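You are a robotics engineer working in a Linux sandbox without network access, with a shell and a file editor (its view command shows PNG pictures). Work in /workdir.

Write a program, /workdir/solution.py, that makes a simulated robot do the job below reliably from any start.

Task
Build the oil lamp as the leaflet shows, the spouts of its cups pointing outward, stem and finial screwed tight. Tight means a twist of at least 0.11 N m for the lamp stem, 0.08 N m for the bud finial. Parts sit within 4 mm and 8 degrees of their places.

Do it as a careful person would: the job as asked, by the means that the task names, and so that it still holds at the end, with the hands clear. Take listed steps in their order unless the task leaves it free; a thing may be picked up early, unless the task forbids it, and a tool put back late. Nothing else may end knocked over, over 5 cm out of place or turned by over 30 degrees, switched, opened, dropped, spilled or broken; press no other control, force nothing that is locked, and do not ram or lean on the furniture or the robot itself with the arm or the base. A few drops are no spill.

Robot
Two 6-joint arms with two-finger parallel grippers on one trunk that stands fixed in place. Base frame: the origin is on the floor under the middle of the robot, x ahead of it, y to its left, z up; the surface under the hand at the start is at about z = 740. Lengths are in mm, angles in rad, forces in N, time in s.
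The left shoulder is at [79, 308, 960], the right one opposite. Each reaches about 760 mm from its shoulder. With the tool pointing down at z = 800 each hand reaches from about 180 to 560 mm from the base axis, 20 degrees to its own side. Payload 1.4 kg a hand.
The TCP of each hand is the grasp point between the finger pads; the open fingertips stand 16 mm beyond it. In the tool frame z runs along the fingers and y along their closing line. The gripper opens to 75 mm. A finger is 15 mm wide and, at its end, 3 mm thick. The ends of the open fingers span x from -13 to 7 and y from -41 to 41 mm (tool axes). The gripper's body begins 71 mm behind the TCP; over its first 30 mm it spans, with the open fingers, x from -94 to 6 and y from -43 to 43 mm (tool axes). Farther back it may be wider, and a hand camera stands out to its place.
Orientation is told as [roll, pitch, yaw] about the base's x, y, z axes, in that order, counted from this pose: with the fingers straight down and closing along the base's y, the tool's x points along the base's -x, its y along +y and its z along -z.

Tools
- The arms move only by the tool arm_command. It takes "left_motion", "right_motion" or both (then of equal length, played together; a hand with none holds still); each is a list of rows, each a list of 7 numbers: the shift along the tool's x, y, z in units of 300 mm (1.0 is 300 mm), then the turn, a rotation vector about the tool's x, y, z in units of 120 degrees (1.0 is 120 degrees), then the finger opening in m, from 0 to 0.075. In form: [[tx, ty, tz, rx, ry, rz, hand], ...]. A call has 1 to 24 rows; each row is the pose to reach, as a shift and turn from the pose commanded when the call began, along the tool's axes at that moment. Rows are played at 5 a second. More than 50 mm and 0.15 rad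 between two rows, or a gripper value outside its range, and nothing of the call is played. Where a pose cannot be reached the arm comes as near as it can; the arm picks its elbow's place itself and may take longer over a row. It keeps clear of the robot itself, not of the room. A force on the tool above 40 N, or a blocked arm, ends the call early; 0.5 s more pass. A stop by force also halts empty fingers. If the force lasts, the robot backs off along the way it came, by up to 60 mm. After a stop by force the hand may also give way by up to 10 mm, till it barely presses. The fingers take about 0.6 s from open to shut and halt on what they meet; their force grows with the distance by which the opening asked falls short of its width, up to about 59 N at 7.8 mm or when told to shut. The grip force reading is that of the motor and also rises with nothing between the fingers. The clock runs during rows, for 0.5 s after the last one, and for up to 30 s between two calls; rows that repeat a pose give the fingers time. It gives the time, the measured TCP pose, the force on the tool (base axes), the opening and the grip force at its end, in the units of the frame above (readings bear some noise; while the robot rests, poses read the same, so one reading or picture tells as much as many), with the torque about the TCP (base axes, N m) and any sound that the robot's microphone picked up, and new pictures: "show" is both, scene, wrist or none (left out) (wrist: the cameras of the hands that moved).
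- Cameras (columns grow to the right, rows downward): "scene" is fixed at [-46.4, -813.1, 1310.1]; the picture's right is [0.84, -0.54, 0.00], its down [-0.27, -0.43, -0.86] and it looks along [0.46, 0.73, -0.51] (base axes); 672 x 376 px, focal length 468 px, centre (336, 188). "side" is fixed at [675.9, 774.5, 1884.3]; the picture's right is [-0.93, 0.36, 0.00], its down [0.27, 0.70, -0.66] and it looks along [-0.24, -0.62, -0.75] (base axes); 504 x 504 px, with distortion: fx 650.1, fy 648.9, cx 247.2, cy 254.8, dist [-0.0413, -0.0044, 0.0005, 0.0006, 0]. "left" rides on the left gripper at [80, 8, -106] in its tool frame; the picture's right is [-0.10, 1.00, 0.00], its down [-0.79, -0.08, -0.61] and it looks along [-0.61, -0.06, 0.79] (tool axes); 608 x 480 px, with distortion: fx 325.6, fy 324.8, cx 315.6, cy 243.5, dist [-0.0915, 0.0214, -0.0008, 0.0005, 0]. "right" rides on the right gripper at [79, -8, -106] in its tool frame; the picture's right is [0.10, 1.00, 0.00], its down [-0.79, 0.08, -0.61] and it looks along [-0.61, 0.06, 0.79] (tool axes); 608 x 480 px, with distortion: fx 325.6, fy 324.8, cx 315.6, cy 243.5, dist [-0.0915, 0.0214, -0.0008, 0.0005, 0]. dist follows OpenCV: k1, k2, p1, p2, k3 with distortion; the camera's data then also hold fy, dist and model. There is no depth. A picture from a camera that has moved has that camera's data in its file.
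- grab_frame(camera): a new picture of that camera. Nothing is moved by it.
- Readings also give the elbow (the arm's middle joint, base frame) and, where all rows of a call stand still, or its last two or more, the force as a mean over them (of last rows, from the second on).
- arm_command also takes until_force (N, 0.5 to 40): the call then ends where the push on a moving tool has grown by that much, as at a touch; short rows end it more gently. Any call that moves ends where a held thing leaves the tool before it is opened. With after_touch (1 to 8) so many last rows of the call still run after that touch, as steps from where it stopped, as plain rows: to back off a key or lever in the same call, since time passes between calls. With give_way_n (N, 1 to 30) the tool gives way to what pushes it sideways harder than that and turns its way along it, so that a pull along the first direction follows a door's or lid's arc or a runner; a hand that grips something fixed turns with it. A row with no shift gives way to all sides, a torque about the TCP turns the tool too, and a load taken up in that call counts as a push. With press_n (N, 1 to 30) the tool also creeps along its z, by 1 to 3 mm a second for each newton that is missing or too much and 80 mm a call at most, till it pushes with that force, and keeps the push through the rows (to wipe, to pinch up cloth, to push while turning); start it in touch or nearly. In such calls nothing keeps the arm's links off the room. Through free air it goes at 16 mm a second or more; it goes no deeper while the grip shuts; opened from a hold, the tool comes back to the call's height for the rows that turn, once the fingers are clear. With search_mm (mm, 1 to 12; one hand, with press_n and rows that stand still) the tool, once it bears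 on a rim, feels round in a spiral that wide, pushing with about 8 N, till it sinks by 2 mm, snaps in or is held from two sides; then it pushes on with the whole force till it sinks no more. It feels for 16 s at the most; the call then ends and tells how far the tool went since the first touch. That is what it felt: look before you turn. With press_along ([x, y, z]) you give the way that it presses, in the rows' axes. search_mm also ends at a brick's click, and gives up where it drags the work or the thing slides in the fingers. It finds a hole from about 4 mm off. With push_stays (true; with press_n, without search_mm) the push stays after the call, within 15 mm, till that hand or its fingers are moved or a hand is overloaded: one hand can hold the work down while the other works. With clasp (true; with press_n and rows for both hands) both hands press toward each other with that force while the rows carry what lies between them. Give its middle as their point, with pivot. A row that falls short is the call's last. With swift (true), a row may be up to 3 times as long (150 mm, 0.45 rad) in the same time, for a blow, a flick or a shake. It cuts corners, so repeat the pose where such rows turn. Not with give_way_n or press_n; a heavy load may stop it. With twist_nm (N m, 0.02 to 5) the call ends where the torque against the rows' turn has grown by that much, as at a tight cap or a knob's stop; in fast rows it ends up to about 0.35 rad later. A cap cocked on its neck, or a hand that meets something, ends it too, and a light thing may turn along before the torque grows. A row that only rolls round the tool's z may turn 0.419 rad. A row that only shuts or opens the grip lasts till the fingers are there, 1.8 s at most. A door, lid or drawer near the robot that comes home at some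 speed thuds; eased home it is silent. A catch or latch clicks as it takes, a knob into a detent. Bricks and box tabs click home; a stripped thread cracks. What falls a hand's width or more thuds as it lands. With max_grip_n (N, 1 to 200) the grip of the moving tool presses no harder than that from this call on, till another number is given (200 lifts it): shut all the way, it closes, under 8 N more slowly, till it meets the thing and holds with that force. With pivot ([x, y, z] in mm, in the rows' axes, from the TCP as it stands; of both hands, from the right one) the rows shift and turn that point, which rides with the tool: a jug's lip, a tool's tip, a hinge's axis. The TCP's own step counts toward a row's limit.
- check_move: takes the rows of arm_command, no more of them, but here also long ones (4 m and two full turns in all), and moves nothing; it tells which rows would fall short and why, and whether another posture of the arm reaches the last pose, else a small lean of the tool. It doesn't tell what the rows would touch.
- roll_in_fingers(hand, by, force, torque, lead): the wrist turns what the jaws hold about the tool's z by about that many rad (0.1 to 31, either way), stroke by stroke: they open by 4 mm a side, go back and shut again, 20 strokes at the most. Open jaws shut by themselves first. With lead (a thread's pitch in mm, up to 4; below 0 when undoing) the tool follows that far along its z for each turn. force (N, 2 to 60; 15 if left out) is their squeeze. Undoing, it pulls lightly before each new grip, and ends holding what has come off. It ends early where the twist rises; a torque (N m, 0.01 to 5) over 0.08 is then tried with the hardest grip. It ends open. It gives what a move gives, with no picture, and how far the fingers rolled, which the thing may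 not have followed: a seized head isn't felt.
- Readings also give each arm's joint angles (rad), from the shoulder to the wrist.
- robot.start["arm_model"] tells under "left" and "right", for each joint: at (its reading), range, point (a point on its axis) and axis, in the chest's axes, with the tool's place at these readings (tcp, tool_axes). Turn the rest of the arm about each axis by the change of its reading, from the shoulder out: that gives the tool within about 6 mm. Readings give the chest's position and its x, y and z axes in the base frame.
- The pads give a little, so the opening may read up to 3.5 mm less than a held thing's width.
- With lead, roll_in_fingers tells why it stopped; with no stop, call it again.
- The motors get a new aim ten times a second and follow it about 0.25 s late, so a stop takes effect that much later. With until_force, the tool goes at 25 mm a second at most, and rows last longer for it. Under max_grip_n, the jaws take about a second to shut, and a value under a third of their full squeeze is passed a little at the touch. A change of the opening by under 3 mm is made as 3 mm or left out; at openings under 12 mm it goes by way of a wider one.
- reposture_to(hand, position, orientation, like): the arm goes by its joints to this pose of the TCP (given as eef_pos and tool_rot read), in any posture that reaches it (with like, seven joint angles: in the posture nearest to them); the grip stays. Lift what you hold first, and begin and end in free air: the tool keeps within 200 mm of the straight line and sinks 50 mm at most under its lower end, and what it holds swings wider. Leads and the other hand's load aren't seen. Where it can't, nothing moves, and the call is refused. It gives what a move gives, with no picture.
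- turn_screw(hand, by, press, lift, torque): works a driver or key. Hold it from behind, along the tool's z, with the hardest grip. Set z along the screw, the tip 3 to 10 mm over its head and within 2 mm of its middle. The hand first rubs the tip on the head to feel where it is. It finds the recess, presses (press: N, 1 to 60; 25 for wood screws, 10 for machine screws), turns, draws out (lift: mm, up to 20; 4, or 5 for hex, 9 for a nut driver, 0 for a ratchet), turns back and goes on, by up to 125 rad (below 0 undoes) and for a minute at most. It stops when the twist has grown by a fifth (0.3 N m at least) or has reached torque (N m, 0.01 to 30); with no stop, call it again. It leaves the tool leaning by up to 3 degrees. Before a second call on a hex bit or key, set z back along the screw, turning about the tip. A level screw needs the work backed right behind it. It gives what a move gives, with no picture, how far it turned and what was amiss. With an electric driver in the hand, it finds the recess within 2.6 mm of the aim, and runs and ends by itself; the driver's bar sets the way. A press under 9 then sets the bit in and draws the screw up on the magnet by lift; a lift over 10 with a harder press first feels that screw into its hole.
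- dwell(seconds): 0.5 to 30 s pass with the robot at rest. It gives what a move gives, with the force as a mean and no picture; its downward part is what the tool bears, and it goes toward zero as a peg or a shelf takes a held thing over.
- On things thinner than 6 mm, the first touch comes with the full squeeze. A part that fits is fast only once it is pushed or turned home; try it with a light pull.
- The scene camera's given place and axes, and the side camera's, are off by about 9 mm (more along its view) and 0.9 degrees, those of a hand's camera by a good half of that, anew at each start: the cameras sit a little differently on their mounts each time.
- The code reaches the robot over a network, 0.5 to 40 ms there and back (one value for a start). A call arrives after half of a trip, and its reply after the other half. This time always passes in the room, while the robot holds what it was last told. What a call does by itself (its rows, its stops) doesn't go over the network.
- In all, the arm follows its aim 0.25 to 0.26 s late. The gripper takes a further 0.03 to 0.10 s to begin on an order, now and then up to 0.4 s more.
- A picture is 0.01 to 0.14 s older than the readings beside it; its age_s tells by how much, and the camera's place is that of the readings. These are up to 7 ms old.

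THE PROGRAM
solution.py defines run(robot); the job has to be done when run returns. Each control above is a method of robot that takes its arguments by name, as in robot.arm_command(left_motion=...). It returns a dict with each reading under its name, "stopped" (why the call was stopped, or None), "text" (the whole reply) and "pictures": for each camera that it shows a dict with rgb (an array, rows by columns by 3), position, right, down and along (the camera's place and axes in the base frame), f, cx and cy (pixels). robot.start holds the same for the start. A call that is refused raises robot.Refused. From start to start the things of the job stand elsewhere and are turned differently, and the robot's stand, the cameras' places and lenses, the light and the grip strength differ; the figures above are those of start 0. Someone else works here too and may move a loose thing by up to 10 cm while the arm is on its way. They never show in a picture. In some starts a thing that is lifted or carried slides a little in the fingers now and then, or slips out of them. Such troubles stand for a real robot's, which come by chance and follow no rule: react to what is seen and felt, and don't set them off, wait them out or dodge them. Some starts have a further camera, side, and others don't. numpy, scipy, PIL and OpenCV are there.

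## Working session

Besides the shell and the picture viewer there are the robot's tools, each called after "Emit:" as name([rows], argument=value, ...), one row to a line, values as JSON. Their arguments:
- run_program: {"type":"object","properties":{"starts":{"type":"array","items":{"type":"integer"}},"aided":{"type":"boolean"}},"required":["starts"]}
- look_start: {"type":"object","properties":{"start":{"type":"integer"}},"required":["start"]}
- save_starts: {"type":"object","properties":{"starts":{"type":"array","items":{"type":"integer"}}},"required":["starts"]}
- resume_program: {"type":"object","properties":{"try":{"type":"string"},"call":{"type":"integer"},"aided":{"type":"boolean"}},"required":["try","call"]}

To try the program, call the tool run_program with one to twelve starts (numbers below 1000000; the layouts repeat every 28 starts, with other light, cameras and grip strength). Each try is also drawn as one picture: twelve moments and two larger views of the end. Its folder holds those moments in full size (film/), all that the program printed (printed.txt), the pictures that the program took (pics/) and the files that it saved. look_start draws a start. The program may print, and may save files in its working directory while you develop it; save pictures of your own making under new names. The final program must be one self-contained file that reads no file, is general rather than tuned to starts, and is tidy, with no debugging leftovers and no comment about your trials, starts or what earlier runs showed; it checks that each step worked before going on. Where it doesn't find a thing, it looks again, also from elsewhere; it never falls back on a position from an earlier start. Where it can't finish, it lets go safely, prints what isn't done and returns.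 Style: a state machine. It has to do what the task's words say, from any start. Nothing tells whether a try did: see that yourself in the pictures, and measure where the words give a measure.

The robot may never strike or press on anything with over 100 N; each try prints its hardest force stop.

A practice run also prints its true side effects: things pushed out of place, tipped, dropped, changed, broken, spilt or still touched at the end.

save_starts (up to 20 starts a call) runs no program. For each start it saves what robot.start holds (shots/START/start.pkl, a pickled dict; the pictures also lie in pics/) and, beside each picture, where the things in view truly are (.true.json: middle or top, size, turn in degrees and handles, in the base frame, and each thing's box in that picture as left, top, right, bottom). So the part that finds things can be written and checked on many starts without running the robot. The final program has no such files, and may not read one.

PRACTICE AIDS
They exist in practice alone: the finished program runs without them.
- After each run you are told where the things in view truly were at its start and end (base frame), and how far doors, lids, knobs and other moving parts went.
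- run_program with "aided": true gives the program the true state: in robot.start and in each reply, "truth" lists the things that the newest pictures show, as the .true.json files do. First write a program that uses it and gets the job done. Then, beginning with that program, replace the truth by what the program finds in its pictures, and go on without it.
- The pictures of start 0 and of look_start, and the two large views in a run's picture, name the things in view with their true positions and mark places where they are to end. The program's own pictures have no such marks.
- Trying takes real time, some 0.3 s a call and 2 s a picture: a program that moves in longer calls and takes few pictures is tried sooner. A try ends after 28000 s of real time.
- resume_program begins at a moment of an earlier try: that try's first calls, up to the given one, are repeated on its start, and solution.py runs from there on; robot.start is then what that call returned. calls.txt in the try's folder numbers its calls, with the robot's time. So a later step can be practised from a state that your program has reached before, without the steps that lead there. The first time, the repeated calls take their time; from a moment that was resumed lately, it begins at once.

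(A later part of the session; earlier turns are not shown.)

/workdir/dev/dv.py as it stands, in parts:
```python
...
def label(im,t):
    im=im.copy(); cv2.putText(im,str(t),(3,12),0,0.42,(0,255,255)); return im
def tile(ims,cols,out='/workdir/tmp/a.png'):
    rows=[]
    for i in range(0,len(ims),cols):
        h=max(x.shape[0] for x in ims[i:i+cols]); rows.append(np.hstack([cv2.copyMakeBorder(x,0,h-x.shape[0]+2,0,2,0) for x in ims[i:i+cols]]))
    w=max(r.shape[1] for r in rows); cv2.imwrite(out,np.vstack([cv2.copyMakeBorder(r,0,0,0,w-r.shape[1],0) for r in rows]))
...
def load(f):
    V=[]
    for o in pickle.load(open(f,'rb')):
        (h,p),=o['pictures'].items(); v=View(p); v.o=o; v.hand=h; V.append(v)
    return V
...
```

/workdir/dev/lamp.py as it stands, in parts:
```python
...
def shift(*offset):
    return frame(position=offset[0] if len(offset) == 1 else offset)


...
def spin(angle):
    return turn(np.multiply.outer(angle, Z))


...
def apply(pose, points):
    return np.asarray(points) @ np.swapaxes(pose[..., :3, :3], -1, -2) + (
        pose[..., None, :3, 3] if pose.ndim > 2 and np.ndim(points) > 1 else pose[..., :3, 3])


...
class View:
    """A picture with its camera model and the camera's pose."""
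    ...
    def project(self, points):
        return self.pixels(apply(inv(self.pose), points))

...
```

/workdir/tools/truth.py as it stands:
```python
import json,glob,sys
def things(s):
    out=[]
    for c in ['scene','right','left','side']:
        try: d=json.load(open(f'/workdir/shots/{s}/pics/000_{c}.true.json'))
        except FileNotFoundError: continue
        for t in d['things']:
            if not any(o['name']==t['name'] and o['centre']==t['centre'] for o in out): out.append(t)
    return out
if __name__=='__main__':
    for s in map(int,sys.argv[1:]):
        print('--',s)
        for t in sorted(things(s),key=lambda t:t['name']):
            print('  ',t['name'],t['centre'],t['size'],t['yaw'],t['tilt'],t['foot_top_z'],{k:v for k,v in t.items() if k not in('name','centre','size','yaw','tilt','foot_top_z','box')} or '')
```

View /workdir/tmp/a.png

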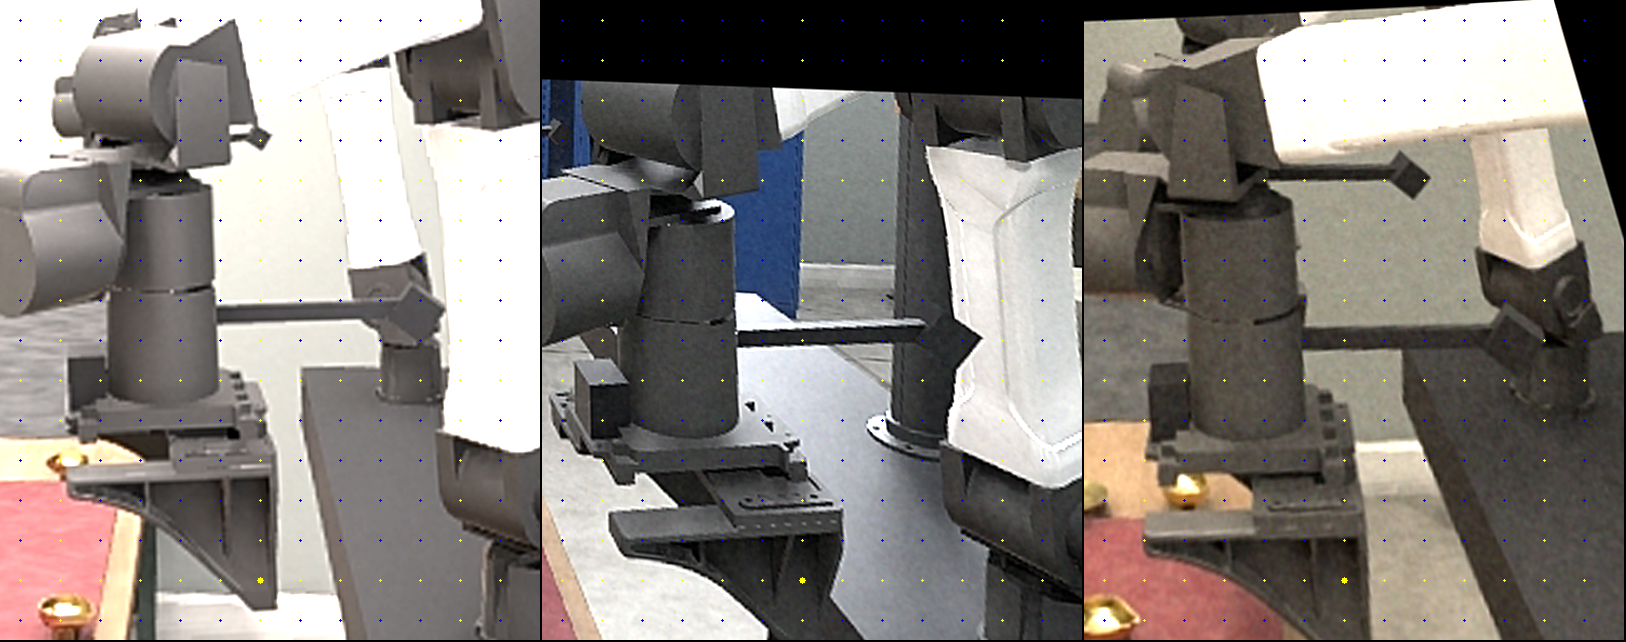

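```bash
cd /workdir && cat > tmp/t17.py <<'E'
import sys; sys.path.insert(0,'/workdir/dev')
from ex import *
from truth import things
ims=[]
for s in (0,1,3,9,11,12,16,21,22,25,27,19):
    d=pickle.load(open(f'/workdir/shots/{s}/start.pkl','rb')); b=[t for t in things(s) if 'lamp base' in t['name']][0]
    B=shift(*b['centre'][:2],740)@spin((b['yaw']+90)*DEG)
    v=View(d['pictures']['side'])
    A,C=np.meshgrid(np.arange(650,-550,-3.),np.arange(520,-260,-3.)); uv=v.project(apply(B,np.stack([C,A,0*A],-1)))
    im=cv2.remap(v.rgb[:,:,::-1],uv.astype(np.float32),None,cv2.INTER_CUBIC)
    for x in (0,150,200,250,300):
        for y in range(-500,600,50): cv2.circle(im,(int((650-y)/3),int((520-x)/3)),1,(255,255,0) if y else (0,0,255),-1)
    ims.append(label(im,s))
tile(ims,4)
E
python tmp/t17.py
```

```text
(no output)
```

View /workdir/tmp/a.png

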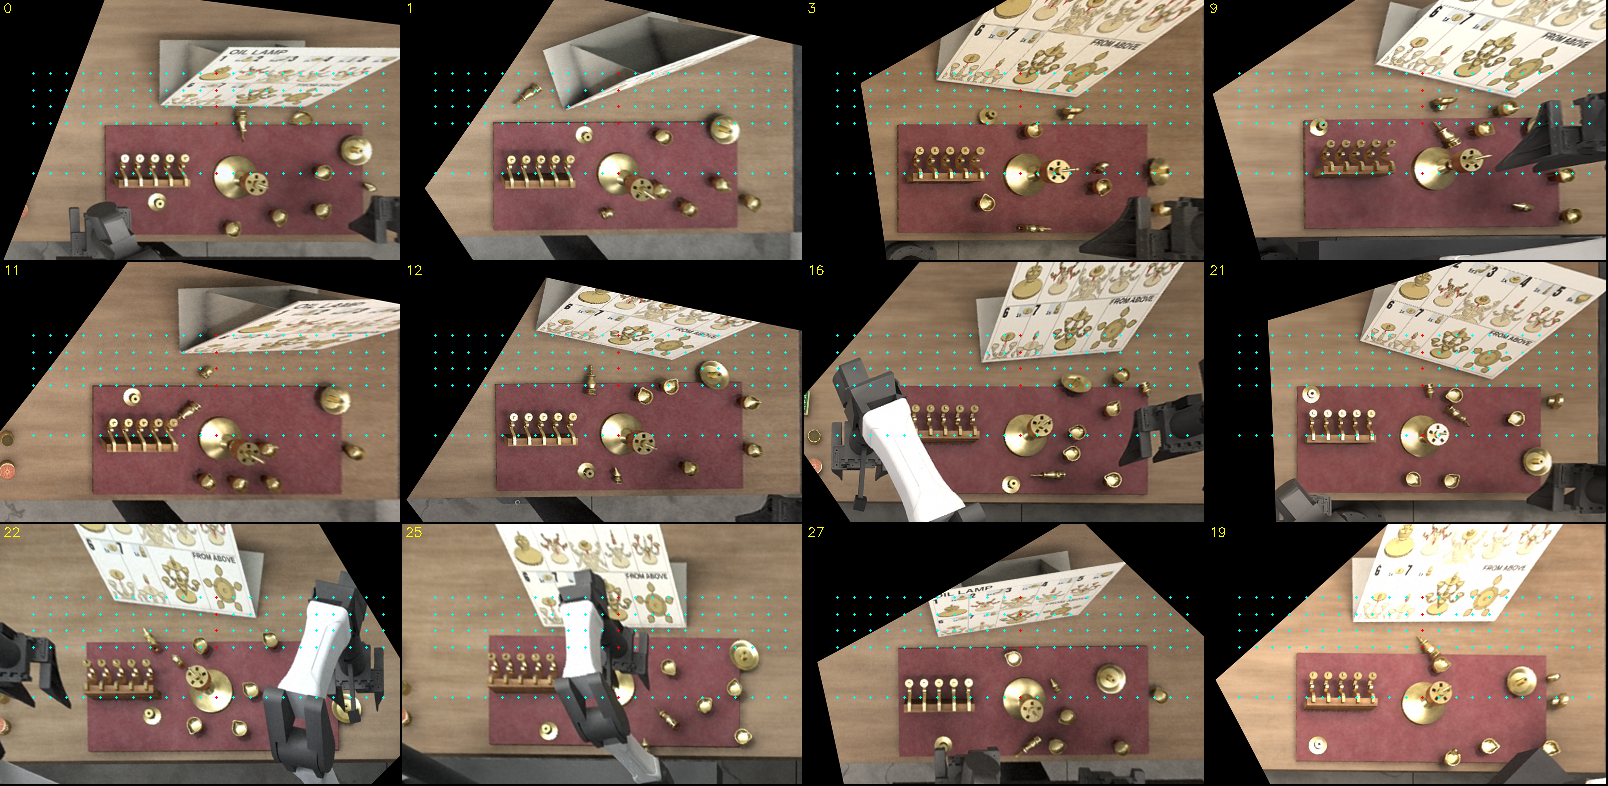

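```bash
cd /workdir; ls; ls src dev tools runs | head -100; wc -l src/* dev/*.py
```

```text
data
dev
pics
runs
shots
solution.py
src
start0
tmp
tools
dev:
__pycache__
dv.py
ex.py
kin.py
lamp.py
probe.py
shapefit.py
shapes.py
vis.py

runs:
003_start19
004_start0
005_start0
006_start0
007_start0
008_start0
009_start2
009_start9
010_start2
010_start9
011_start15
012_start1
012_start3
013_start2
014_start27
015_start27
016_start27
017_start27
018_start27
019_start27
020_start27

src:
10_geometry.py
20_mesh.py
25_parts.py
30_vision.py
40_hand.py

tools:
build.py
logm.py
mont.py
summ.py
truth.py
vw.py
   97 src/10_geometry.py
   90 src/20_mesh.py
   55 src/25_parts.py
  161 src/30_vision.py
  238 src/40_hand.py
   63 dev/dv.py
   94 dev/ex.py
   51 dev/kin.py
  641 dev/lamp.py
   58 dev/probe.py
   41 dev/shapefit.py
    8 dev/shapes.py
  161 dev/vis.py
 1758 total
```

```bash
cd /workdir; cat src/10_geometry.py src/20_mesh.py src/25_parts.py
```

```text
"""Builds the five-armed brass oil lamp.

The hand cameras find the parts by matching meshes to the edges in their pictures. The same
matching calibrates both arms, and lines a held part up with its place. Lengths are in mm,
angles in rad; poses are 4x4 matrices in the robot's base frame unless they are named otherwise.
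"""
import itertools
from collections import namedtuple

import cv2
import numpy as np
from scipy.optimize import least_squares
from scipy.spatial.transform import Rotation

RNG = np.random.default_rng(1)
X, Y, Z = np.eye(3)
DEG = np.pi / 180


# ---------------------------------------------------------------------------------------------
# Geometry
# ---------------------------------------------------------------------------------------------

def norm(v):
    return np.linalg.norm(v, axis=-1)


def unit(v):
    return v / (norm(v)[..., None] + 1e-12)


def wrap(angle, period=2 * np.pi):
    return (angle + period / 2) % period - period / 2


def heading(v):
    return np.arctan2(v[..., 1], v[..., 0])


def toward(angle):
    return np.stack([np.cos(angle), np.sin(angle), np.zeros_like(angle)], -1)


def frame(rotation=np.eye(3), position=(0, 0, 0)):
    rotation, position = np.asarray(rotation), np.asarray(position)
    pose = np.zeros(np.broadcast_shapes(rotation.shape[:-2], position.shape[:-1]) + (4, 4))
    pose[..., :3, :3], pose[..., :3, 3], pose[..., 3, 3] = rotation, position, 1
    return pose


def shift(*offset):
    return frame(position=offset[0] if len(offset) == 1 else offset)


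def turn(vector, about=(0, 0, 0)):
    """Rotation by a rotation vector round a point."""
    rotation = Rotation.from_rotvec(vector).as_matrix()
    return frame(rotation, about - rotation @ np.asarray(about, float))


def spin(angle):
    return turn(np.multiply.outer(angle, Z))


def inv(pose):
    back = np.swapaxes(pose[..., :3, :3], -1, -2)
    return frame(back, -(back @ pose[..., :3, 3:])[..., 0])


def apply(pose, points):
    return np.asarray(points) @ np.swapaxes(pose[..., :3, :3], -1, -2) + (
        pose[..., None, :3, 3] if pose.ndim > 2 and np.ndim(points) > 1 else pose[..., :3, 3])


def nudge(step):
    """Pose of a small step: a shift and a rotation vector."""
    step = np.asarray(step, float)
    return frame(Rotation.from_rotvec(step[..., 3:]).as_matrix(), step[..., :3])


def step_of(pose):
    return np.concatenate([pose[..., :3, 3], Rotation.from_matrix(pose[..., :3, :3]).as_rotvec()], -1)


def lean_of(pose):
    """Angle between a pose's z axis and the vertical."""
    return np.arccos(np.clip(pose[..., 2, 2], -1, 1))


def freedom(shifts, turns, axes=np.eye(4)):
    """Likely small steps of a body (6 x n): along and round the given axes, in the body's frame."""
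    rotation, origin = axes[:3, :3], axes[:3, 3]
    basis = np.block([[rotation, np.cross(origin, rotation.T).T], [np.zeros((3, 3)), rotation]])
    size = np.r_[np.broadcast_to(shifts, 3), np.broadcast_to(turns, 3)]
    return (basis * size)[:, size > 0]


# ---------------------------------------------------------------------------------------------
# Meshes
# ---------------------------------------------------------------------------------------------

def loft(rings, cap=False):
    """Skin over rings of points that run counter-clockwise as seen from the last ring."""
    rings = np.asarray(rings, float)
    count, size = rings.shape[:2]
    i, j = np.mgrid[:count - 1, :size]
    a, b = i * size + j, i * size + (j + 1) % size
    faces = [np.stack(corners, -1).reshape(-1, 3) for corners in ((a, b, b + size), (a, b + size, a + size))]
    if cap:
        k = np.arange(1, size - 1)
        faces += [np.c_[0 * k, k + 1, k], np.c_[0 * k, k, k + 1] + (count - 1) * size]
    return rings.reshape(-1, 3), np.concatenate(faces)


def lathe(profile, sides=32, at=(0, 0, 0)):
    """Turned body from a profile of (radius, height)."""
    around = toward(np.arange(sides) * 2 * np.pi / sides)
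    return loft([max(r, 0.01) * around + z * Z + at for r, z in profile])


def rectangle(x0, x1, half_width, z):
    return np.array([[x0, -half_width, z], [x1, -half_width, z], [x1, half_width, z], [x0, half_width, z]])


def block(x0, x1, half_width, z0, z1):
    return loft([rectangle(x0, x1, half_width, z0), rectangle(x0, x1, half_width, z1)], cap=True)


def ribbon(path, thickness, width):
    """Bar of rectangular section along a path in the xz plane."""
    path = np.insert(np.asarray(path, float), 1, 0, axis=1)
    across = np.cross(unit(np.gradient(path, axis=0)), Y) * np.reshape(thickness, (-1, 1)) / 2
    side = Y * width / 2
    return loft(np.stack([path - across - side, path - across + side,
                          path + across + side, path + across - side], 1), cap=True)


class Shape:
    """Triangle mesh that tells which of its edges show from a viewpoint."""

    def __init__(self, meshes, lines=(), crease=55, brass=True):
        starts = np.cumsum([0] + [len(points) for points, _ in meshes])
        self.points = np.concatenate([points for points, _ in meshes])
        self.faces = np.concatenate([faces + start for (_, faces), start in zip(meshes, starts)])
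        self.lines = np.array(lines, float).reshape(-1, 2, 3)
        self.brass = brass
        self.centre = (self.points.min(0) + self.points.max(0)) / 2
        self.radius = norm(self.points - self.centre).max()
        corners = self.points[self.faces]
        self.normals = unit(np.cross(corners[:, 1] - corners[:, 0], corners[:, 2] - corners[:, 0]))
        self.levels = (self.normals * corners[:, 0]).sum(1)
        edges = np.sort(np.stack([self.faces, np.roll(self.faces, -1, 1)], -1).reshape(-1, 2), 1)
        order = np.lexsort(edges.T)
        shared = np.flatnonzero((np.diff(edges[order], axis=0) == 0).all(1))
        sides = np.c_[order[shared], order[shared + 1]] // 3
        bend = np.prod(self.normals[sides], axis=1).sum(1)
        bent = bend < 0.9999
        self.edges, self.sides = edges[order[shared[bent]]], sides[bent]
        self.sharp = bend[bent] < np.cos(crease * DEG)

    def outline(self, eye, spacing):
        """Points on silhouettes and creases, the edges' directions, and silhouettes' outward normals."""
        a, b = (self.normals @ eye > self.levels)[self.sides].T
        shown = np.flatnonzero((a != b) | (a & self.sharp))
        ends = np.concatenate([self.points[self.edges[shown]], self.lines])
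        outward = np.concatenate([self.normals[self.sides[shown]].sum(1) * (a != b)[shown, None],
                                  np.zeros((len(self.lines), 3))])
        along, ray = ends[:, 1] - ends[:, 0], ends.mean(1) - eye
        size = norm(np.cross(along, ray)) / (ray * ray).sum(1) / spacing
        total = np.cumsum(size)
        marks = np.arange(0.5, total[-1])
        i = np.searchsorted(total, marks)
        part = 1 - (total[i] - marks) / size[i]
        self.src = (np.r_[shown, -1 - np.arange(len(self.lines))][i], part)  #DEV
        return ends[i, 0] + along[i] * part[:, None], unit(along[i]), outward[i]

    def hides(self, eye, points, depth=0.35):
        """Which of the points lie behind the mesh."""
        facing = self.normals @ eye > self.levels
        corners = (self.points[self.faces[facing]] - eye).astype(np.float32)
        rays = (points - eye).astype(np.float32)
        hit = points @ self.normals[facing].T < self.levels[facing] - depth
        for i in range(3):
            hit &= rays @ np.cross(corners[:, i], corners[:, (i + 1) % 3]).T <= 0
        return hit.any(1)


# ---------------------------------------------------------------------------------------------
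# The lamp's parts and the gripper
# ---------------------------------------------------------------------------------------------

TABLE, BOARD = 740.0, 749.0
HUB_TOP, SLOT_RADIUS, STUD_TOP = 78.2, 20.0, 113.0
PEG_AT, PAN_TOP, PEG_TOP = 72.3, 5.6, 14.2
SLOTS = np.arange(5) * 72 * DEG


def base_shape():
    body = lathe([(0, 0), (62, 0), (62, 8.9), (21, 26), (12.5, 40), (12.5, 42), (15.8, 45), (15.8, 48), (12, 52),
                  (12, 61.2), (30, 61.2), (30, HUB_TOP), (11, HUB_TOP), (11, 86.8), (3.1, 86.8),
                  (3.1, STUD_TOP), (0, STUD_TOP)], 48)
    mouths = [apply(spin(angle), rectangle(14.85, 25.05, 4.12, HUB_TOP + 0.01)) for angle in SLOTS]
    return Shape([body], [(mouth[i - 1], mouth[i]) for mouth in mouths for i in range(4)], crease=60)


def arm_shape():
    """The origin is where the tenon meets the shoulder, and x runs out to the peg."""
    bar = ribbon([(-4.7, 4.1), (7.5, 4.1), (10.5, 4.1), (13.6, 3.9), (16.7, 2.9), (19.4, 1), (21.3, -1.3), (23, -4),
                  (24.8, -7), (27.3, -10.7), (30.4, -14.2), (34.2, -17.2), (38.5, -19.1), (43, -20), (47.8, -20.2),
                  (52.5, -19.6), (57, -18.2), (61.2, -16.2), (64.9, -13.3), (68.2, -9.7), (70.6, -5.9),
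                  (71.6, -2.5), (71.6, 3.6)], 8.15, 8.15)
    scroll = lathe([(4.2, -4.1), (7.6, -4.1), (7.6, 4.1), (4.2, 4.1), (4.2, -4.1)], 20)
    return Shape([bar, (apply(shift(47.3, 0, -10) @ turn(X * np.pi / 2), scroll[0]), scroll[1]),
                  lathe([(0, 1.6), (5, 1.6), (11, 3.6), (11, PAN_TOP), (0, PAN_TOP)], 24, (PEG_AT, 0, 0)),
                  block(PEG_AT - 3.25, PEG_AT + 3.25, 3.25, PAN_TOP, PEG_TOP), block(-4.7, 4.9, 3.9, -15.5, 0.5)])


def cup_shape():
    """The spout points along x."""
    angles = np.r_[np.arange(-40, 40, 5), np.arange(40, 320, 10)] * DEG
    spout = 7.5 * np.exp(-(wrap(angles) / (17.6 * DEG)) ** 2)
    profile = [(0.01, 0, 0), (10.75, 0, 0), (10.75, 8.2, 0), (20.25, 18.1, 0.36), (21, 27, 1), (19.3, 27, 1),
               (18.55, 19.1, 0.36), (14, 15, 0), (0.01, 15, 0)]
    return Shape([loft([(r + part * spout)[:, None] * toward(angles) + z * Z for r, z, part in profile])])


def finger_shape(opening):
    sections = [(-61.85, 6.04, -90, 21.7, 4.2), (-47.1, 6.67, -61.1, 19.4, 2.95), (-10.7, 6.11, -29.75, 6.65, 1.05),
                (2.77, 6.48, -16.46, 4.95, 0), (16, 6.24, -4.38, 2.77, 0)]
    points, faces = loft([np.array([[back, 0, z], [front, 0, z], [front, thick, z], [back, min(thick, 6), z]])
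                          + Y * (opening / 2 + relief) for z, front, back, thick, relief in sections], cap=True)
    return Shape([(points, faces), (points * [1, -1, 1], faces[:, ::-1])], crease=60, brass=False)


BASE, ARM, CUP = base_shape(), arm_shape(), cup_shape()
COLLAR = Shape([lathe([(4.3, 0), (26.5, 0), (26.5, 2.6), (12.9, 5.1), (12.3, 16), (4.3, 16), (4.3, 0)])])
DISH = Shape([lathe([(3.25, 0), (28, 0), (42, 9), (42, 10.5), (25, 2.5), (9, 2.5), (9, 24), (3.25, 24), (3.25, 0)], 48)])
STEM = Shape([lathe([(0, 0), (13, 0), (13, 13), (9, 15), (9, 17), (12, 26), (12, 28), (7, 46), (7, 52), (11.5, 54),
                     (11.5, 58), (2.5, 58), (2.5, 90), (0, 90)], 24)])
FINIAL = Shape([lathe([(0, 0), (11, 0), (11, 10.5), (6, 13.5), (6, 15), (11, 22.6), (11, 25.5), (0, 43)], 24)])
```

```bash
cd /workdir; cat src/30_vision.py src/40_hand.py
```

```text
# ---------------------------------------------------------------------------------------------
# Matching meshes to pictures
# ---------------------------------------------------------------------------------------------

Fit = namedtuple("Fit", "pose score information count")


class View:
    """A picture with its camera model and the camera's pose."""

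    def __init__(self, picture, pose=None):
        self.rgb = picture["rgb"]
        self.size = np.array(self.rgb.shape[1::-1])
        self.focal = np.array([picture["f"], picture.get("fy", picture["f"])])
        self.middle = np.array([picture["cx"], picture["cy"]]) - 0.5
        self.dist = np.array(picture.get("dist", np.zeros(5)), float)
        axes = Rotation.from_matrix(np.c_[picture["right"], picture["down"], picture["along"]])
        self.given = frame(axes.as_matrix(), picture["position"])
        self.pose = self.given if pose is None else pose
        self.blockers = []
        self.last_row = self.size[1]
        colour = self.rgb.astype(np.float32)
        soft = cv2.GaussianBlur(colour, (0, 0), 0.7)
        self.yellow = np.log((soft[..., 1] + 10) / (soft[..., 2] + 10))
        self.glare = np.clip((soft[..., :2].min(2) - 205) / 30, 0, 1)
        yellow = np.minimum(self.yellow + 0.5 * self.glare, 0.5)
        self.features = np.dstack([cv2.GaussianBlur(16 * np.sqrt(colour + 8), (0, 0), 0.7), 130 * yellow])

    def pixels(self, local):
        """Pixels of points given in the camera's frame."""
        depth = np.maximum(local[..., 2], 1)
        x, y = local[..., 0] / depth, local[..., 1] / depth
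        k1, k2, p1, p2, k3 = self.dist
        r = np.minimum(x * x + y * y, 4)
        gain = 1 + r * (k1 + r * (k2 + r * k3))
        return np.stack([x * gain + 2 * p1 * x * y + p2 * (r + 2 * x * x),
                         y * gain + 2 * p2 * x * y + p1 * (r + 2 * y * y)], -1) * self.focal + self.middle

    def project(self, points):
        return self.pixels(apply(inv(self.pose), points))

    def inside(self, pixels, margin=4):
        return (pixels > margin).all(-1) & (pixels < [self.size[0] - 1 - margin, self.last_row - 1 - margin]).all(-1)

    def on_plane(self, pixels, z):
        """Where the rays through these pixels meet a level plane."""
        matrix = np.r_[np.c_[np.diag(self.focal), self.middle], [Z]]
        flat = cv2.undistortPoints(np.array(pixels, float).reshape(-1, 1, 2), matrix, self.dist)[:, 0]
        rays = np.c_[flat, np.ones(len(flat))] @ self.pose[:3, :3].T
        return self.pose[:3, 3] + rays * (z - self.pose[2, 3]) / np.minimum(rays[:, 2:], -0.02)


class Contour:
    """The edges of a shape that a view should show, and the picture's edges near them."""

    def __init__(self, view, shape, pose, others=(), spacing=3):
        self.view, self.local = view, inv(view.pose) @ pose
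        eye = inv(self.local)[:3, 3]
        points, along, outward = shape.outline(eye, spacing / view.focal[0])
        seen = apply(self.local, points)
        keep = (seen[:, 2] > 20) & view.inside(view.pixels(seen))
        keep[keep] = ~shape.hides(eye, points[keep])
        self.wanted = len(points) * keep.sum() / max(view.inside(view.pixels(seen)).sum(), 1)
        for other, place in [*view.blockers, *others]:
            back = inv(place)
            keep[keep] = ~other.hides(apply(back, view.pose[:3, 3]), apply(back @ pose, points[keep]))
        self.src = (shape.src[0][keep], shape.src[1][keep])  #DEV
        self.points, self.seen = points[keep], seen[keep]
        self.pixels = view.pixels(self.seen)
        self.normals = unit(self.motion(along[keep])) @ [[0, -1], [1, 0]]
        side = (self.motion(outward[keep]) * self.normals).sum(1)
        self.normals[side < 0] *= -1
        self.rim = (side != 0) & shape.brass

    def __len__(self):
        return len(self.points)

    def motion(self, directions):
        return (self.view.pixels(self.seen + 0.01 * directions @ self.local[:3, :3].T) - self.pixels) / 0.01

    def jacobian(self):
        """Pixels across the edge for each unit of a small step of the shape."""
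        slide = np.stack([(self.motion(axis) * self.normals).sum(1) for axis in (X, Y, Z)], 1)
        return np.c_[slide, np.cross(self.points, slide)]

    def edges(self, reach):
        """Offsets and weights of the picture's edges across the contour; brass ending counts most."""
        offsets = np.arange(-reach - 0.5, reach + 0.75, 0.5)
        grid = self.pixels[:, None] + offsets[:, None] * self.normals[:, None]
        sideways = (self.normals @ [[0, 1], [-1, 0]])[:, None]
        values = sum(cv2.remap(self.view.features, (grid + k * sideways).astype(np.float32), None,
                               cv2.INTER_LINEAR, borderMode=cv2.BORDER_REPLICATE) for k in (-1.2, 0, 1.2)) / 3
        slope = values[:, 2:] - values[:, :-2]
        fading = np.maximum(-slope[..., 3], 0) * self.rim[:, None]
        strength = np.hypot(norm(slope[..., :3]), fading)
        a, b, c, fading = strength[:, :-2], strength[:, 1:-1], strength[:, 2:], fading[:, 1:-1]
        peak = (b > a) & (b >= c)
        offsets = offsets[2:-2] + 0.25 * peak * (a - c) / np.minimum(a - 2 * b + c, -1e-6)
        plain = np.where(self.rim[:, None], 0.6, 1)
        weights = peak * b * b / (b * b + 100) * (plain + (1 - plain) * fading ** 2 / (fading ** 2 + 64))
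        best = np.argsort(-weights, 1)[:, :max(4, int(0.8 * reach))]
        return np.take_along_axis(offsets, best, 1), np.take_along_axis(weights, best, 1)


def nearest_edges(offsets, weights, guess, blur):
    """Expected offset of each contour point, and how far it can be trusted."""
    likely = weights * np.exp(-0.5 * ((offsets - guess[:, None]) / blur) ** 2)
    total = likely.sum(1)
    trust = total / (total + 0.15) * np.minimum(2 * likely.max(1) + 0.2, 1)
    return (likely * offsets).sum(1) / (total + 1e-9), 0.3 * trust / blur ** 2


def agreement(offsets, weights, guess=0, blur=0.8):
    return (weights * np.exp(-0.5 * ((offsets - np.reshape(guess, (-1, 1))) / blur) ** 2)).max(1)


def search(contours, modes):
    """Best mix of the modes for the contours, by a swarm that narrows step by step."""
    effect = np.concatenate([c.jacobian() for c in contours]) @ modes
    reach = float(np.clip(np.ceil(2.5 * norm(effect).max()), 5, 45))
    offsets, weights = (np.concatenate(part).astype(np.float32) for part in zip(*(c.edges(reach) for c in contours)))
    grid = np.arange(-reach, reach + 0.1, 0.25, dtype=np.float32)
    rows = np.arange(len(effect), dtype=np.int32) * len(grid)
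    size = modes.shape[1]
    shake = np.linalg.cholesky(np.linalg.inv(effect.T @ effect / len(effect) + 4 * np.eye(size)))
    swarm = RNG.normal(size=(min(3000, 40 * 3 ** size), size))
    for blur, keep, children in ((2.0, 80, 10), (1.4, 50, 10), (1.0, 25, 14), (0.8, 8, 25), (0.7, 1, 0)):
        table = (weights[..., None] * np.exp(-0.5 * ((offsets[..., None] - grid) / blur) ** 2)).max(1)
        table[:, [0, -1]] = 0
        for spread in (0.5, 0.35):
            moved = swarm.astype(np.float32) @ effect.T.astype(np.float32)
            cells = np.clip((moved + reach) * 4 + 0.5, 0, len(grid) - 1).astype(np.int32) + rows
            merit = table.ravel()[cells].mean(1) - 0.004 * (swarm ** 2).sum(1)
            swarm = swarm[np.argsort(-merit)[:keep]]
            jitter = RNG.normal(size=(len(swarm) * children, size)) @ shake.T * blur * spread
            swarm = np.concatenate([swarm, np.repeat(swarm, children, 0) + jitter])
    return swarm[0]


def fit(view, shape, guess, modes, others=(), searches=1):
    """Pose of a shape near a guess, where modes (see freedom) tell how far off the guess may be."""
    mix = np.zeros(modes.shape[1])
    for attempt in range(searches):
        contour = Contour(view, shape, guess @ nudge(modes @ mix), others, 4)
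        if len(contour) >= 10:
            mix += search([contour], modes / 2 ** attempt) / 2 ** attempt
    for blur in (1.2, 0.9, 0.7):
        contour = Contour(view, shape, guess @ nudge(modes @ mix), others)
        if len(contour) < 10:
            return Fit(guess, 0.0, np.zeros((6, 6)), 0)
        offsets, weights = contour.edges(4)
        jacobian = contour.jacobian()
        effect, change = jacobian @ modes, np.zeros(len(mix))
        for _ in range(6):
            wanted, trust = nearest_edges(offsets, weights, effect @ change, blur)
            change = np.linalg.solve((effect.T * trust) @ effect + np.eye(len(mix)), effect.T @ (trust * wanted) - mix)
        mix += change
    score = agreement(offsets, weights, effect @ change).mean()
    return Fit(guess @ nudge(modes @ mix), score, (jacobian.T * trust) @ jacobian, len(contour))


# ---------------------------------------------------------------------------------------------
# One arm: kinematics, calibration and moves
# ---------------------------------------------------------------------------------------------

DOWN = np.diag([-1.0, 1.0, -1.0, 1.0])
OPEN = 75.0


class Kinematics:
    """Forward and closed-form inverse kinematics of the six moving joints."""

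    def __init__(self, model, chest):
        moving = np.flatnonzero(np.diff(model["range"])[:, 0] > 0)
        self.at, self.range = np.array(model["at"])[moving], np.array(model["range"])[moving]
        self.points, self.axes = np.array(model["point"])[moving] + chest, unit(np.array(model["axis"])[moving])
        self.home = frame(Rotation.from_matrix(np.transpose(model["tool_axes"])).as_matrix(), model["tcp"] + chest)
        along = np.linalg.lstsq(np.c_[self.axes[4], -self.axes[5]], self.points[5] - self.points[4], rcond=None)[0]
        wrist = self.points[4] + along[0] * self.axes[4]
        self.wrist = apply(inv(self.home), wrist)
        self.offset = norm((self.points[1] - self.points[0])[:2])
        self.links = norm(np.diff(np.r_[self.points[1:4], [wrist]], axis=0))
        at_home = self.angles(self.home)[0]
        self.sense = np.sign(np.diag(wrap(self.angles(self.forward(self.at + 0.02 * np.eye(6)))[0] - at_home)))
        self.zero = self.at - self.sense * at_home

    def chain(self, joints):
        """How each link has moved from home."""
        moves = [np.eye(4)]
        for point, axis, angle in zip(self.points, self.axes, (joints - self.at).T):
            moves.append(moves[-1] @ turn(np.multiply.outer(angle, axis), point))
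        return moves[1:]

    def forward(self, joints):
        return self.chain(joints)[-1] @ self.home

    def jacobian(self, joints):
        """Small step of the tool, in its own frame, for each joint's turn."""
        return step_of(inv(self.forward(joints)) @ self.forward(joints + 1e-5 * np.eye(6))).T / 1e-5

    def weight(self, joints):
        """Rough torque of gravity on each joint, in N m."""
        moves = self.chain(joints)
        middles = [self.points[0], self.points[1:3].mean(0), self.points[2:4].mean(0), self.points[4], self.points[5],
                   apply(self.home, [-40, 0, -95])]
        masses = [0, 1.5, 1.0, 0.45, 0.4, 0.7]
        return np.stack([sum(np.cross(apply(moves[k], middles[k]) - apply(moves[j], self.points[j]),
                                      -9.81e-3 * masses[k] * Z) * (moves[j][..., :3, :3] @ self.axes[j])
                             for k in range(j, 6)).sum(-1) for j in range(6)], -1)

    def angles(self, tool):
        upper, fore, short = self.links
        wrist = apply(tool, self.wrist) - [*self.points[0, :2], self.points[1, 2]]
        azimuth = heading(wrist)
        out, side = toward(azimuth), toward(azimuth + np.pi / 2)
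        pitch = np.arctan2(tool[..., 2, 2], (tool[..., :3, 2] * out).sum(-1))
        far = norm(wrist[..., :2]) - self.offset - short * np.cos(pitch)
        high = wrist[..., 2] - short * np.sin(pitch)
        span = np.hypot(far, high)
        elbow = np.arccos(np.clip((span ** 2 - upper ** 2 - fore ** 2) / (2 * upper * fore), -1, 1))
        shoulder = np.arctan2(high, far) + np.arctan2(fore * np.sin(elbow), upper + fore * np.cos(elbow))
        top = np.multiply.outer(np.cos(pitch), Z) - np.sin(pitch)[..., None] * out
        roll = np.arctan2((top * tool[..., :3, 1]).sum(-1), -(top * tool[..., :3, 0]).sum(-1))
        swing = np.arcsin(np.clip((tool[..., :3, 2] * side).sum(-1), -1, 1))
        return np.stack([azimuth, shoulder, elbow, wrap(shoulder - elbow - pitch), swing, roll], -1), upper + fore - span

    def inverse(self, tool):
        """Joints for a tool pose, and how far they stay from their limits (below 0: out of reach)."""
        angles, slack = self.angles(tool)
        joints = self.zero + self.sense * angles
        room = np.minimum(joints - self.range[:, 0], self.range[:, 1] - joints).min(-1)
        return joints, np.minimum(room, slack / 100)


class Interrupted(Exception):
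    """A step did not go as planned."""


class Hand:
    """An arm with its gripper and camera. Poses are true ones, as far as the calibration knows."""

    DRAG = np.array([0.007, 0.018, 0.014, 0.013, 0.010, 0.012])

    def __init__(self, robot, name):
        self.robot, self.name, self.reply = robot, name, robot.start
        self.kinematics = Kinematics(robot.start["arm_model"][name], np.array(robot.start["chest position"]))
        self.shoulder = self.kinematics.points[0] * [1, 1, 0]
        self.given_mount = inv(self.read_pose()) @ View(robot.start["pictures"][name]).given
        self.errors = np.zeros(16)
        self.aim = self.joints
        self.synced = False
        self.asked = OPEN

    # Calibration: joint zeros (6), the camera's seat (6) and the sag of joints 2 to 5 (4).

    def deviation(self, joints, errors=None):
        errors = self.errors if errors is None else errors
        return errors[:6] + np.r_[0, errors[12:], 0] * self.kinematics.weight(joints)

    def mount(self, errors=None):
        return self.given_mount @ nudge((self.errors if errors is None else errors)[6:12])

    def tool_at(self, joints, errors=None):
        return self.kinematics.forward(joints + self.deviation(joints, errors))

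    def joints_for(self, tool):
        joints, room = self.kinematics.inverse(tool)
        joints = joints - self.deviation(joints)
        limits = self.kinematics.range
        return joints, np.minimum(room, np.minimum(joints - limits[:, 0], limits[:, 1] - joints).min(-1))

    # Readings

    def reading(self, what):
        return self.reply[f"{self.name}_{what}"]

    def read_pose(self):
        return frame(Rotation.from_euler("xyz", self.reading("tool_rot")).as_matrix(), self.reading("eef_pos")) @ DOWN

    @property
    def joints(self):
        return self.kinematics.inverse(self.read_pose())[0]

    @property
    def tool(self):
        return self.tool_at(self.joints)

    def look(self):
        return self.view_of(self.robot.grab_frame(camera=self.name)["pictures"][self.name])

    def view_of(self, picture):
        view = View(picture)
        view.joints = self.kinematics.inverse(view.given @ inv(self.given_mount))[0]
        view.opening, view.last_row = self.reading("opening"), 345
        self.locate(view)
        return view

    def locate(self, view):
        view.tool = self.tool_at(view.joints)
        view.pose = view.tool @ self.mount()
        view.blockers = [(finger_shape(view.opening), view.tool)]

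    # Moves

    def command(self, steps, **options):
        """Plays small steps (n x 6) from the commanded pose."""
        rows = np.c_[steps / np.repeat([300, 120 * DEG], 3), np.full(len(steps), self.asked / 1000)]
        self.reply = self.robot.arm_command(**{self.name + "_motion": rows.tolist()}, **options)
        trouble = self.reply["stopped"] or next((key for key in self.reply if "out of reach" in key), None)
        if trouble or set(options) - {"max_grip_n"}:
            self.synced = False
        return trouble

    def sync(self):
        """Makes the commanded pose known again; needs free air."""
        if not self.synced:
            pose = self.read_pose()
            self.aim = self.joints
            self.reply = self.robot.reposture_to(
                hand=self.name, position=pose[:3, 3].tolist(),
                orientation=Rotation.from_matrix((pose @ DOWN)[:3, :3]).as_euler("xyz").tolist(),
                like=list(self.reading("joint angles")))
            self.synced = True

    def play(self, aims, hold=1):
        """Leads the motors through these joint angles."""
        aims = np.r_[aims, np.tile(aims[-1], (hold, 1))]
        for first in range(0, len(aims), 24):
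            part = aims[first:first + 24]
            trouble = self.command(step_of(inv(self.kinematics.forward(self.aim)) @ self.kinematics.forward(part)))
            self.aim = part[-1] if not trouble else self.joints
            if trouble:
                raise Interrupted(trouble)

    def follow(self, path, pace=40.0, hold=1):
        """Runs along joint angles, with the aim ahead of each joint by what its friction takes."""
        path = np.r_[[self.joints], path]
        lead, aims = self.aim - path[0], [self.aim]
        for before, after in zip(path, path[1:]):
            lead = np.clip(lead + 4 * (after - before), -self.DRAG, self.DRAG)
            goal = np.clip(after + lead, *(self.kinematics.range + [0.01, -0.01]).T)
            between = np.linspace(aims[-1], goal, 9)
            poses = self.kinematics.forward(between)
            steps = step_of(inv(poses[:-1]) @ poses[1:])
            count = 8 * max(norm(steps[:, :3]).max() / pace, norm(steps[:, 3:]).max() / 0.14)
            aims += list(np.linspace(aims[-1], goal, int(count) + 2)[1:])
        self.play(np.array(aims[1:]), hold)

    def line(self, tool, pace=15.0, hold=1):
        """Moves the tool straight to a pose."""
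        start = self.tool
        step = step_of(inv(start) @ tool)
        count = int(max(norm(step[:3]) / pace, norm(step[3:]) / 0.12)) + 1
        joints, room = self.joints_for(start @ nudge(np.linspace(0, 1, count + 1)[1:, None] * step))
        if room.min() < -0.005:
            raise Interrupted("out of reach")
        self.follow(joints, 45.0, hold)

    def grip(self, opening, **options):
        self.asked = float(np.clip(opening, 0, OPEN))
        self.command(np.zeros((2, 6)), **options)
        return self.reading("opening")


def calibrate(hands, sightings, fingers, places):
    """Fits the hands' errors and the base's places (x, y, turn) to what the cameras saw.

    A sighting is (hand, place's index, joints, base in the camera's frame, whitening matrix);
    fingers holds (hand, tool in the camera's frame, whitening matrix).
    """
    spread = np.r_[np.array([0.7, 1, 1, 1.2, 1, 3]) * DEG, 4, 4, 6, [0.5 * DEG] * 3, np.array([0.05, 0.1, 0.3, 0.3]) * DEG]
    seen = [[np.array(column) for column in zip(*(s[1:] for s in sightings if s[0] is hand))] for hand in hands]

    def misfit(values):
        errors, spots = values[:16 * len(hands)].reshape(-1, 16) * spread, values[16 * len(hands):].reshape(-1, 3)
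        bases = shift(np.c_[spots[:, :2], np.full(len(spots), BOARD)]) @ spin(spots[:, 2])
        parts = [values[:16 * len(hands)]]
        for hand, error, data in zip(hands, errors, seen):
            parts += [white @ step_of(inv(local) @ inv(hand.mount(error))) for who, local, white in fingers if who is hand]
            if data:
                index, joints, local, white = data
                off = step_of(inv(local) @ inv(hand.tool_at(joints, error) @ hand.mount(error)) @ bases[index])
                off = (white @ off[..., None])[..., 0]
                parts.append((off / (1 + (norm(off)[:, None] / 5) ** 2) ** 0.25).ravel())
        return np.concatenate(parts)

    start = np.r_[np.ravel([hand.errors / spread for hand in hands]), np.ravel(places)]
    values = least_squares(misfit, start, x_scale="jac", max_nfev=8).x
    for hand, errors in zip(hands, values[:16 * len(hands)].reshape(-1, 16)):
        hand.errors = errors * spread
    return list(values[16 * len(hands):].reshape(-1, 3))


def whitening(information, slack):
    """Matrix that scales a fit's error to unit size, allowing for slack (modes) besides the picture's noise."""
    covariance = np.linalg.inv(information + 1e-6 * np.eye(6)) * 4 + slack @ slack.T
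    return np.linalg.cholesky(np.linalg.inv(covariance)).T
```

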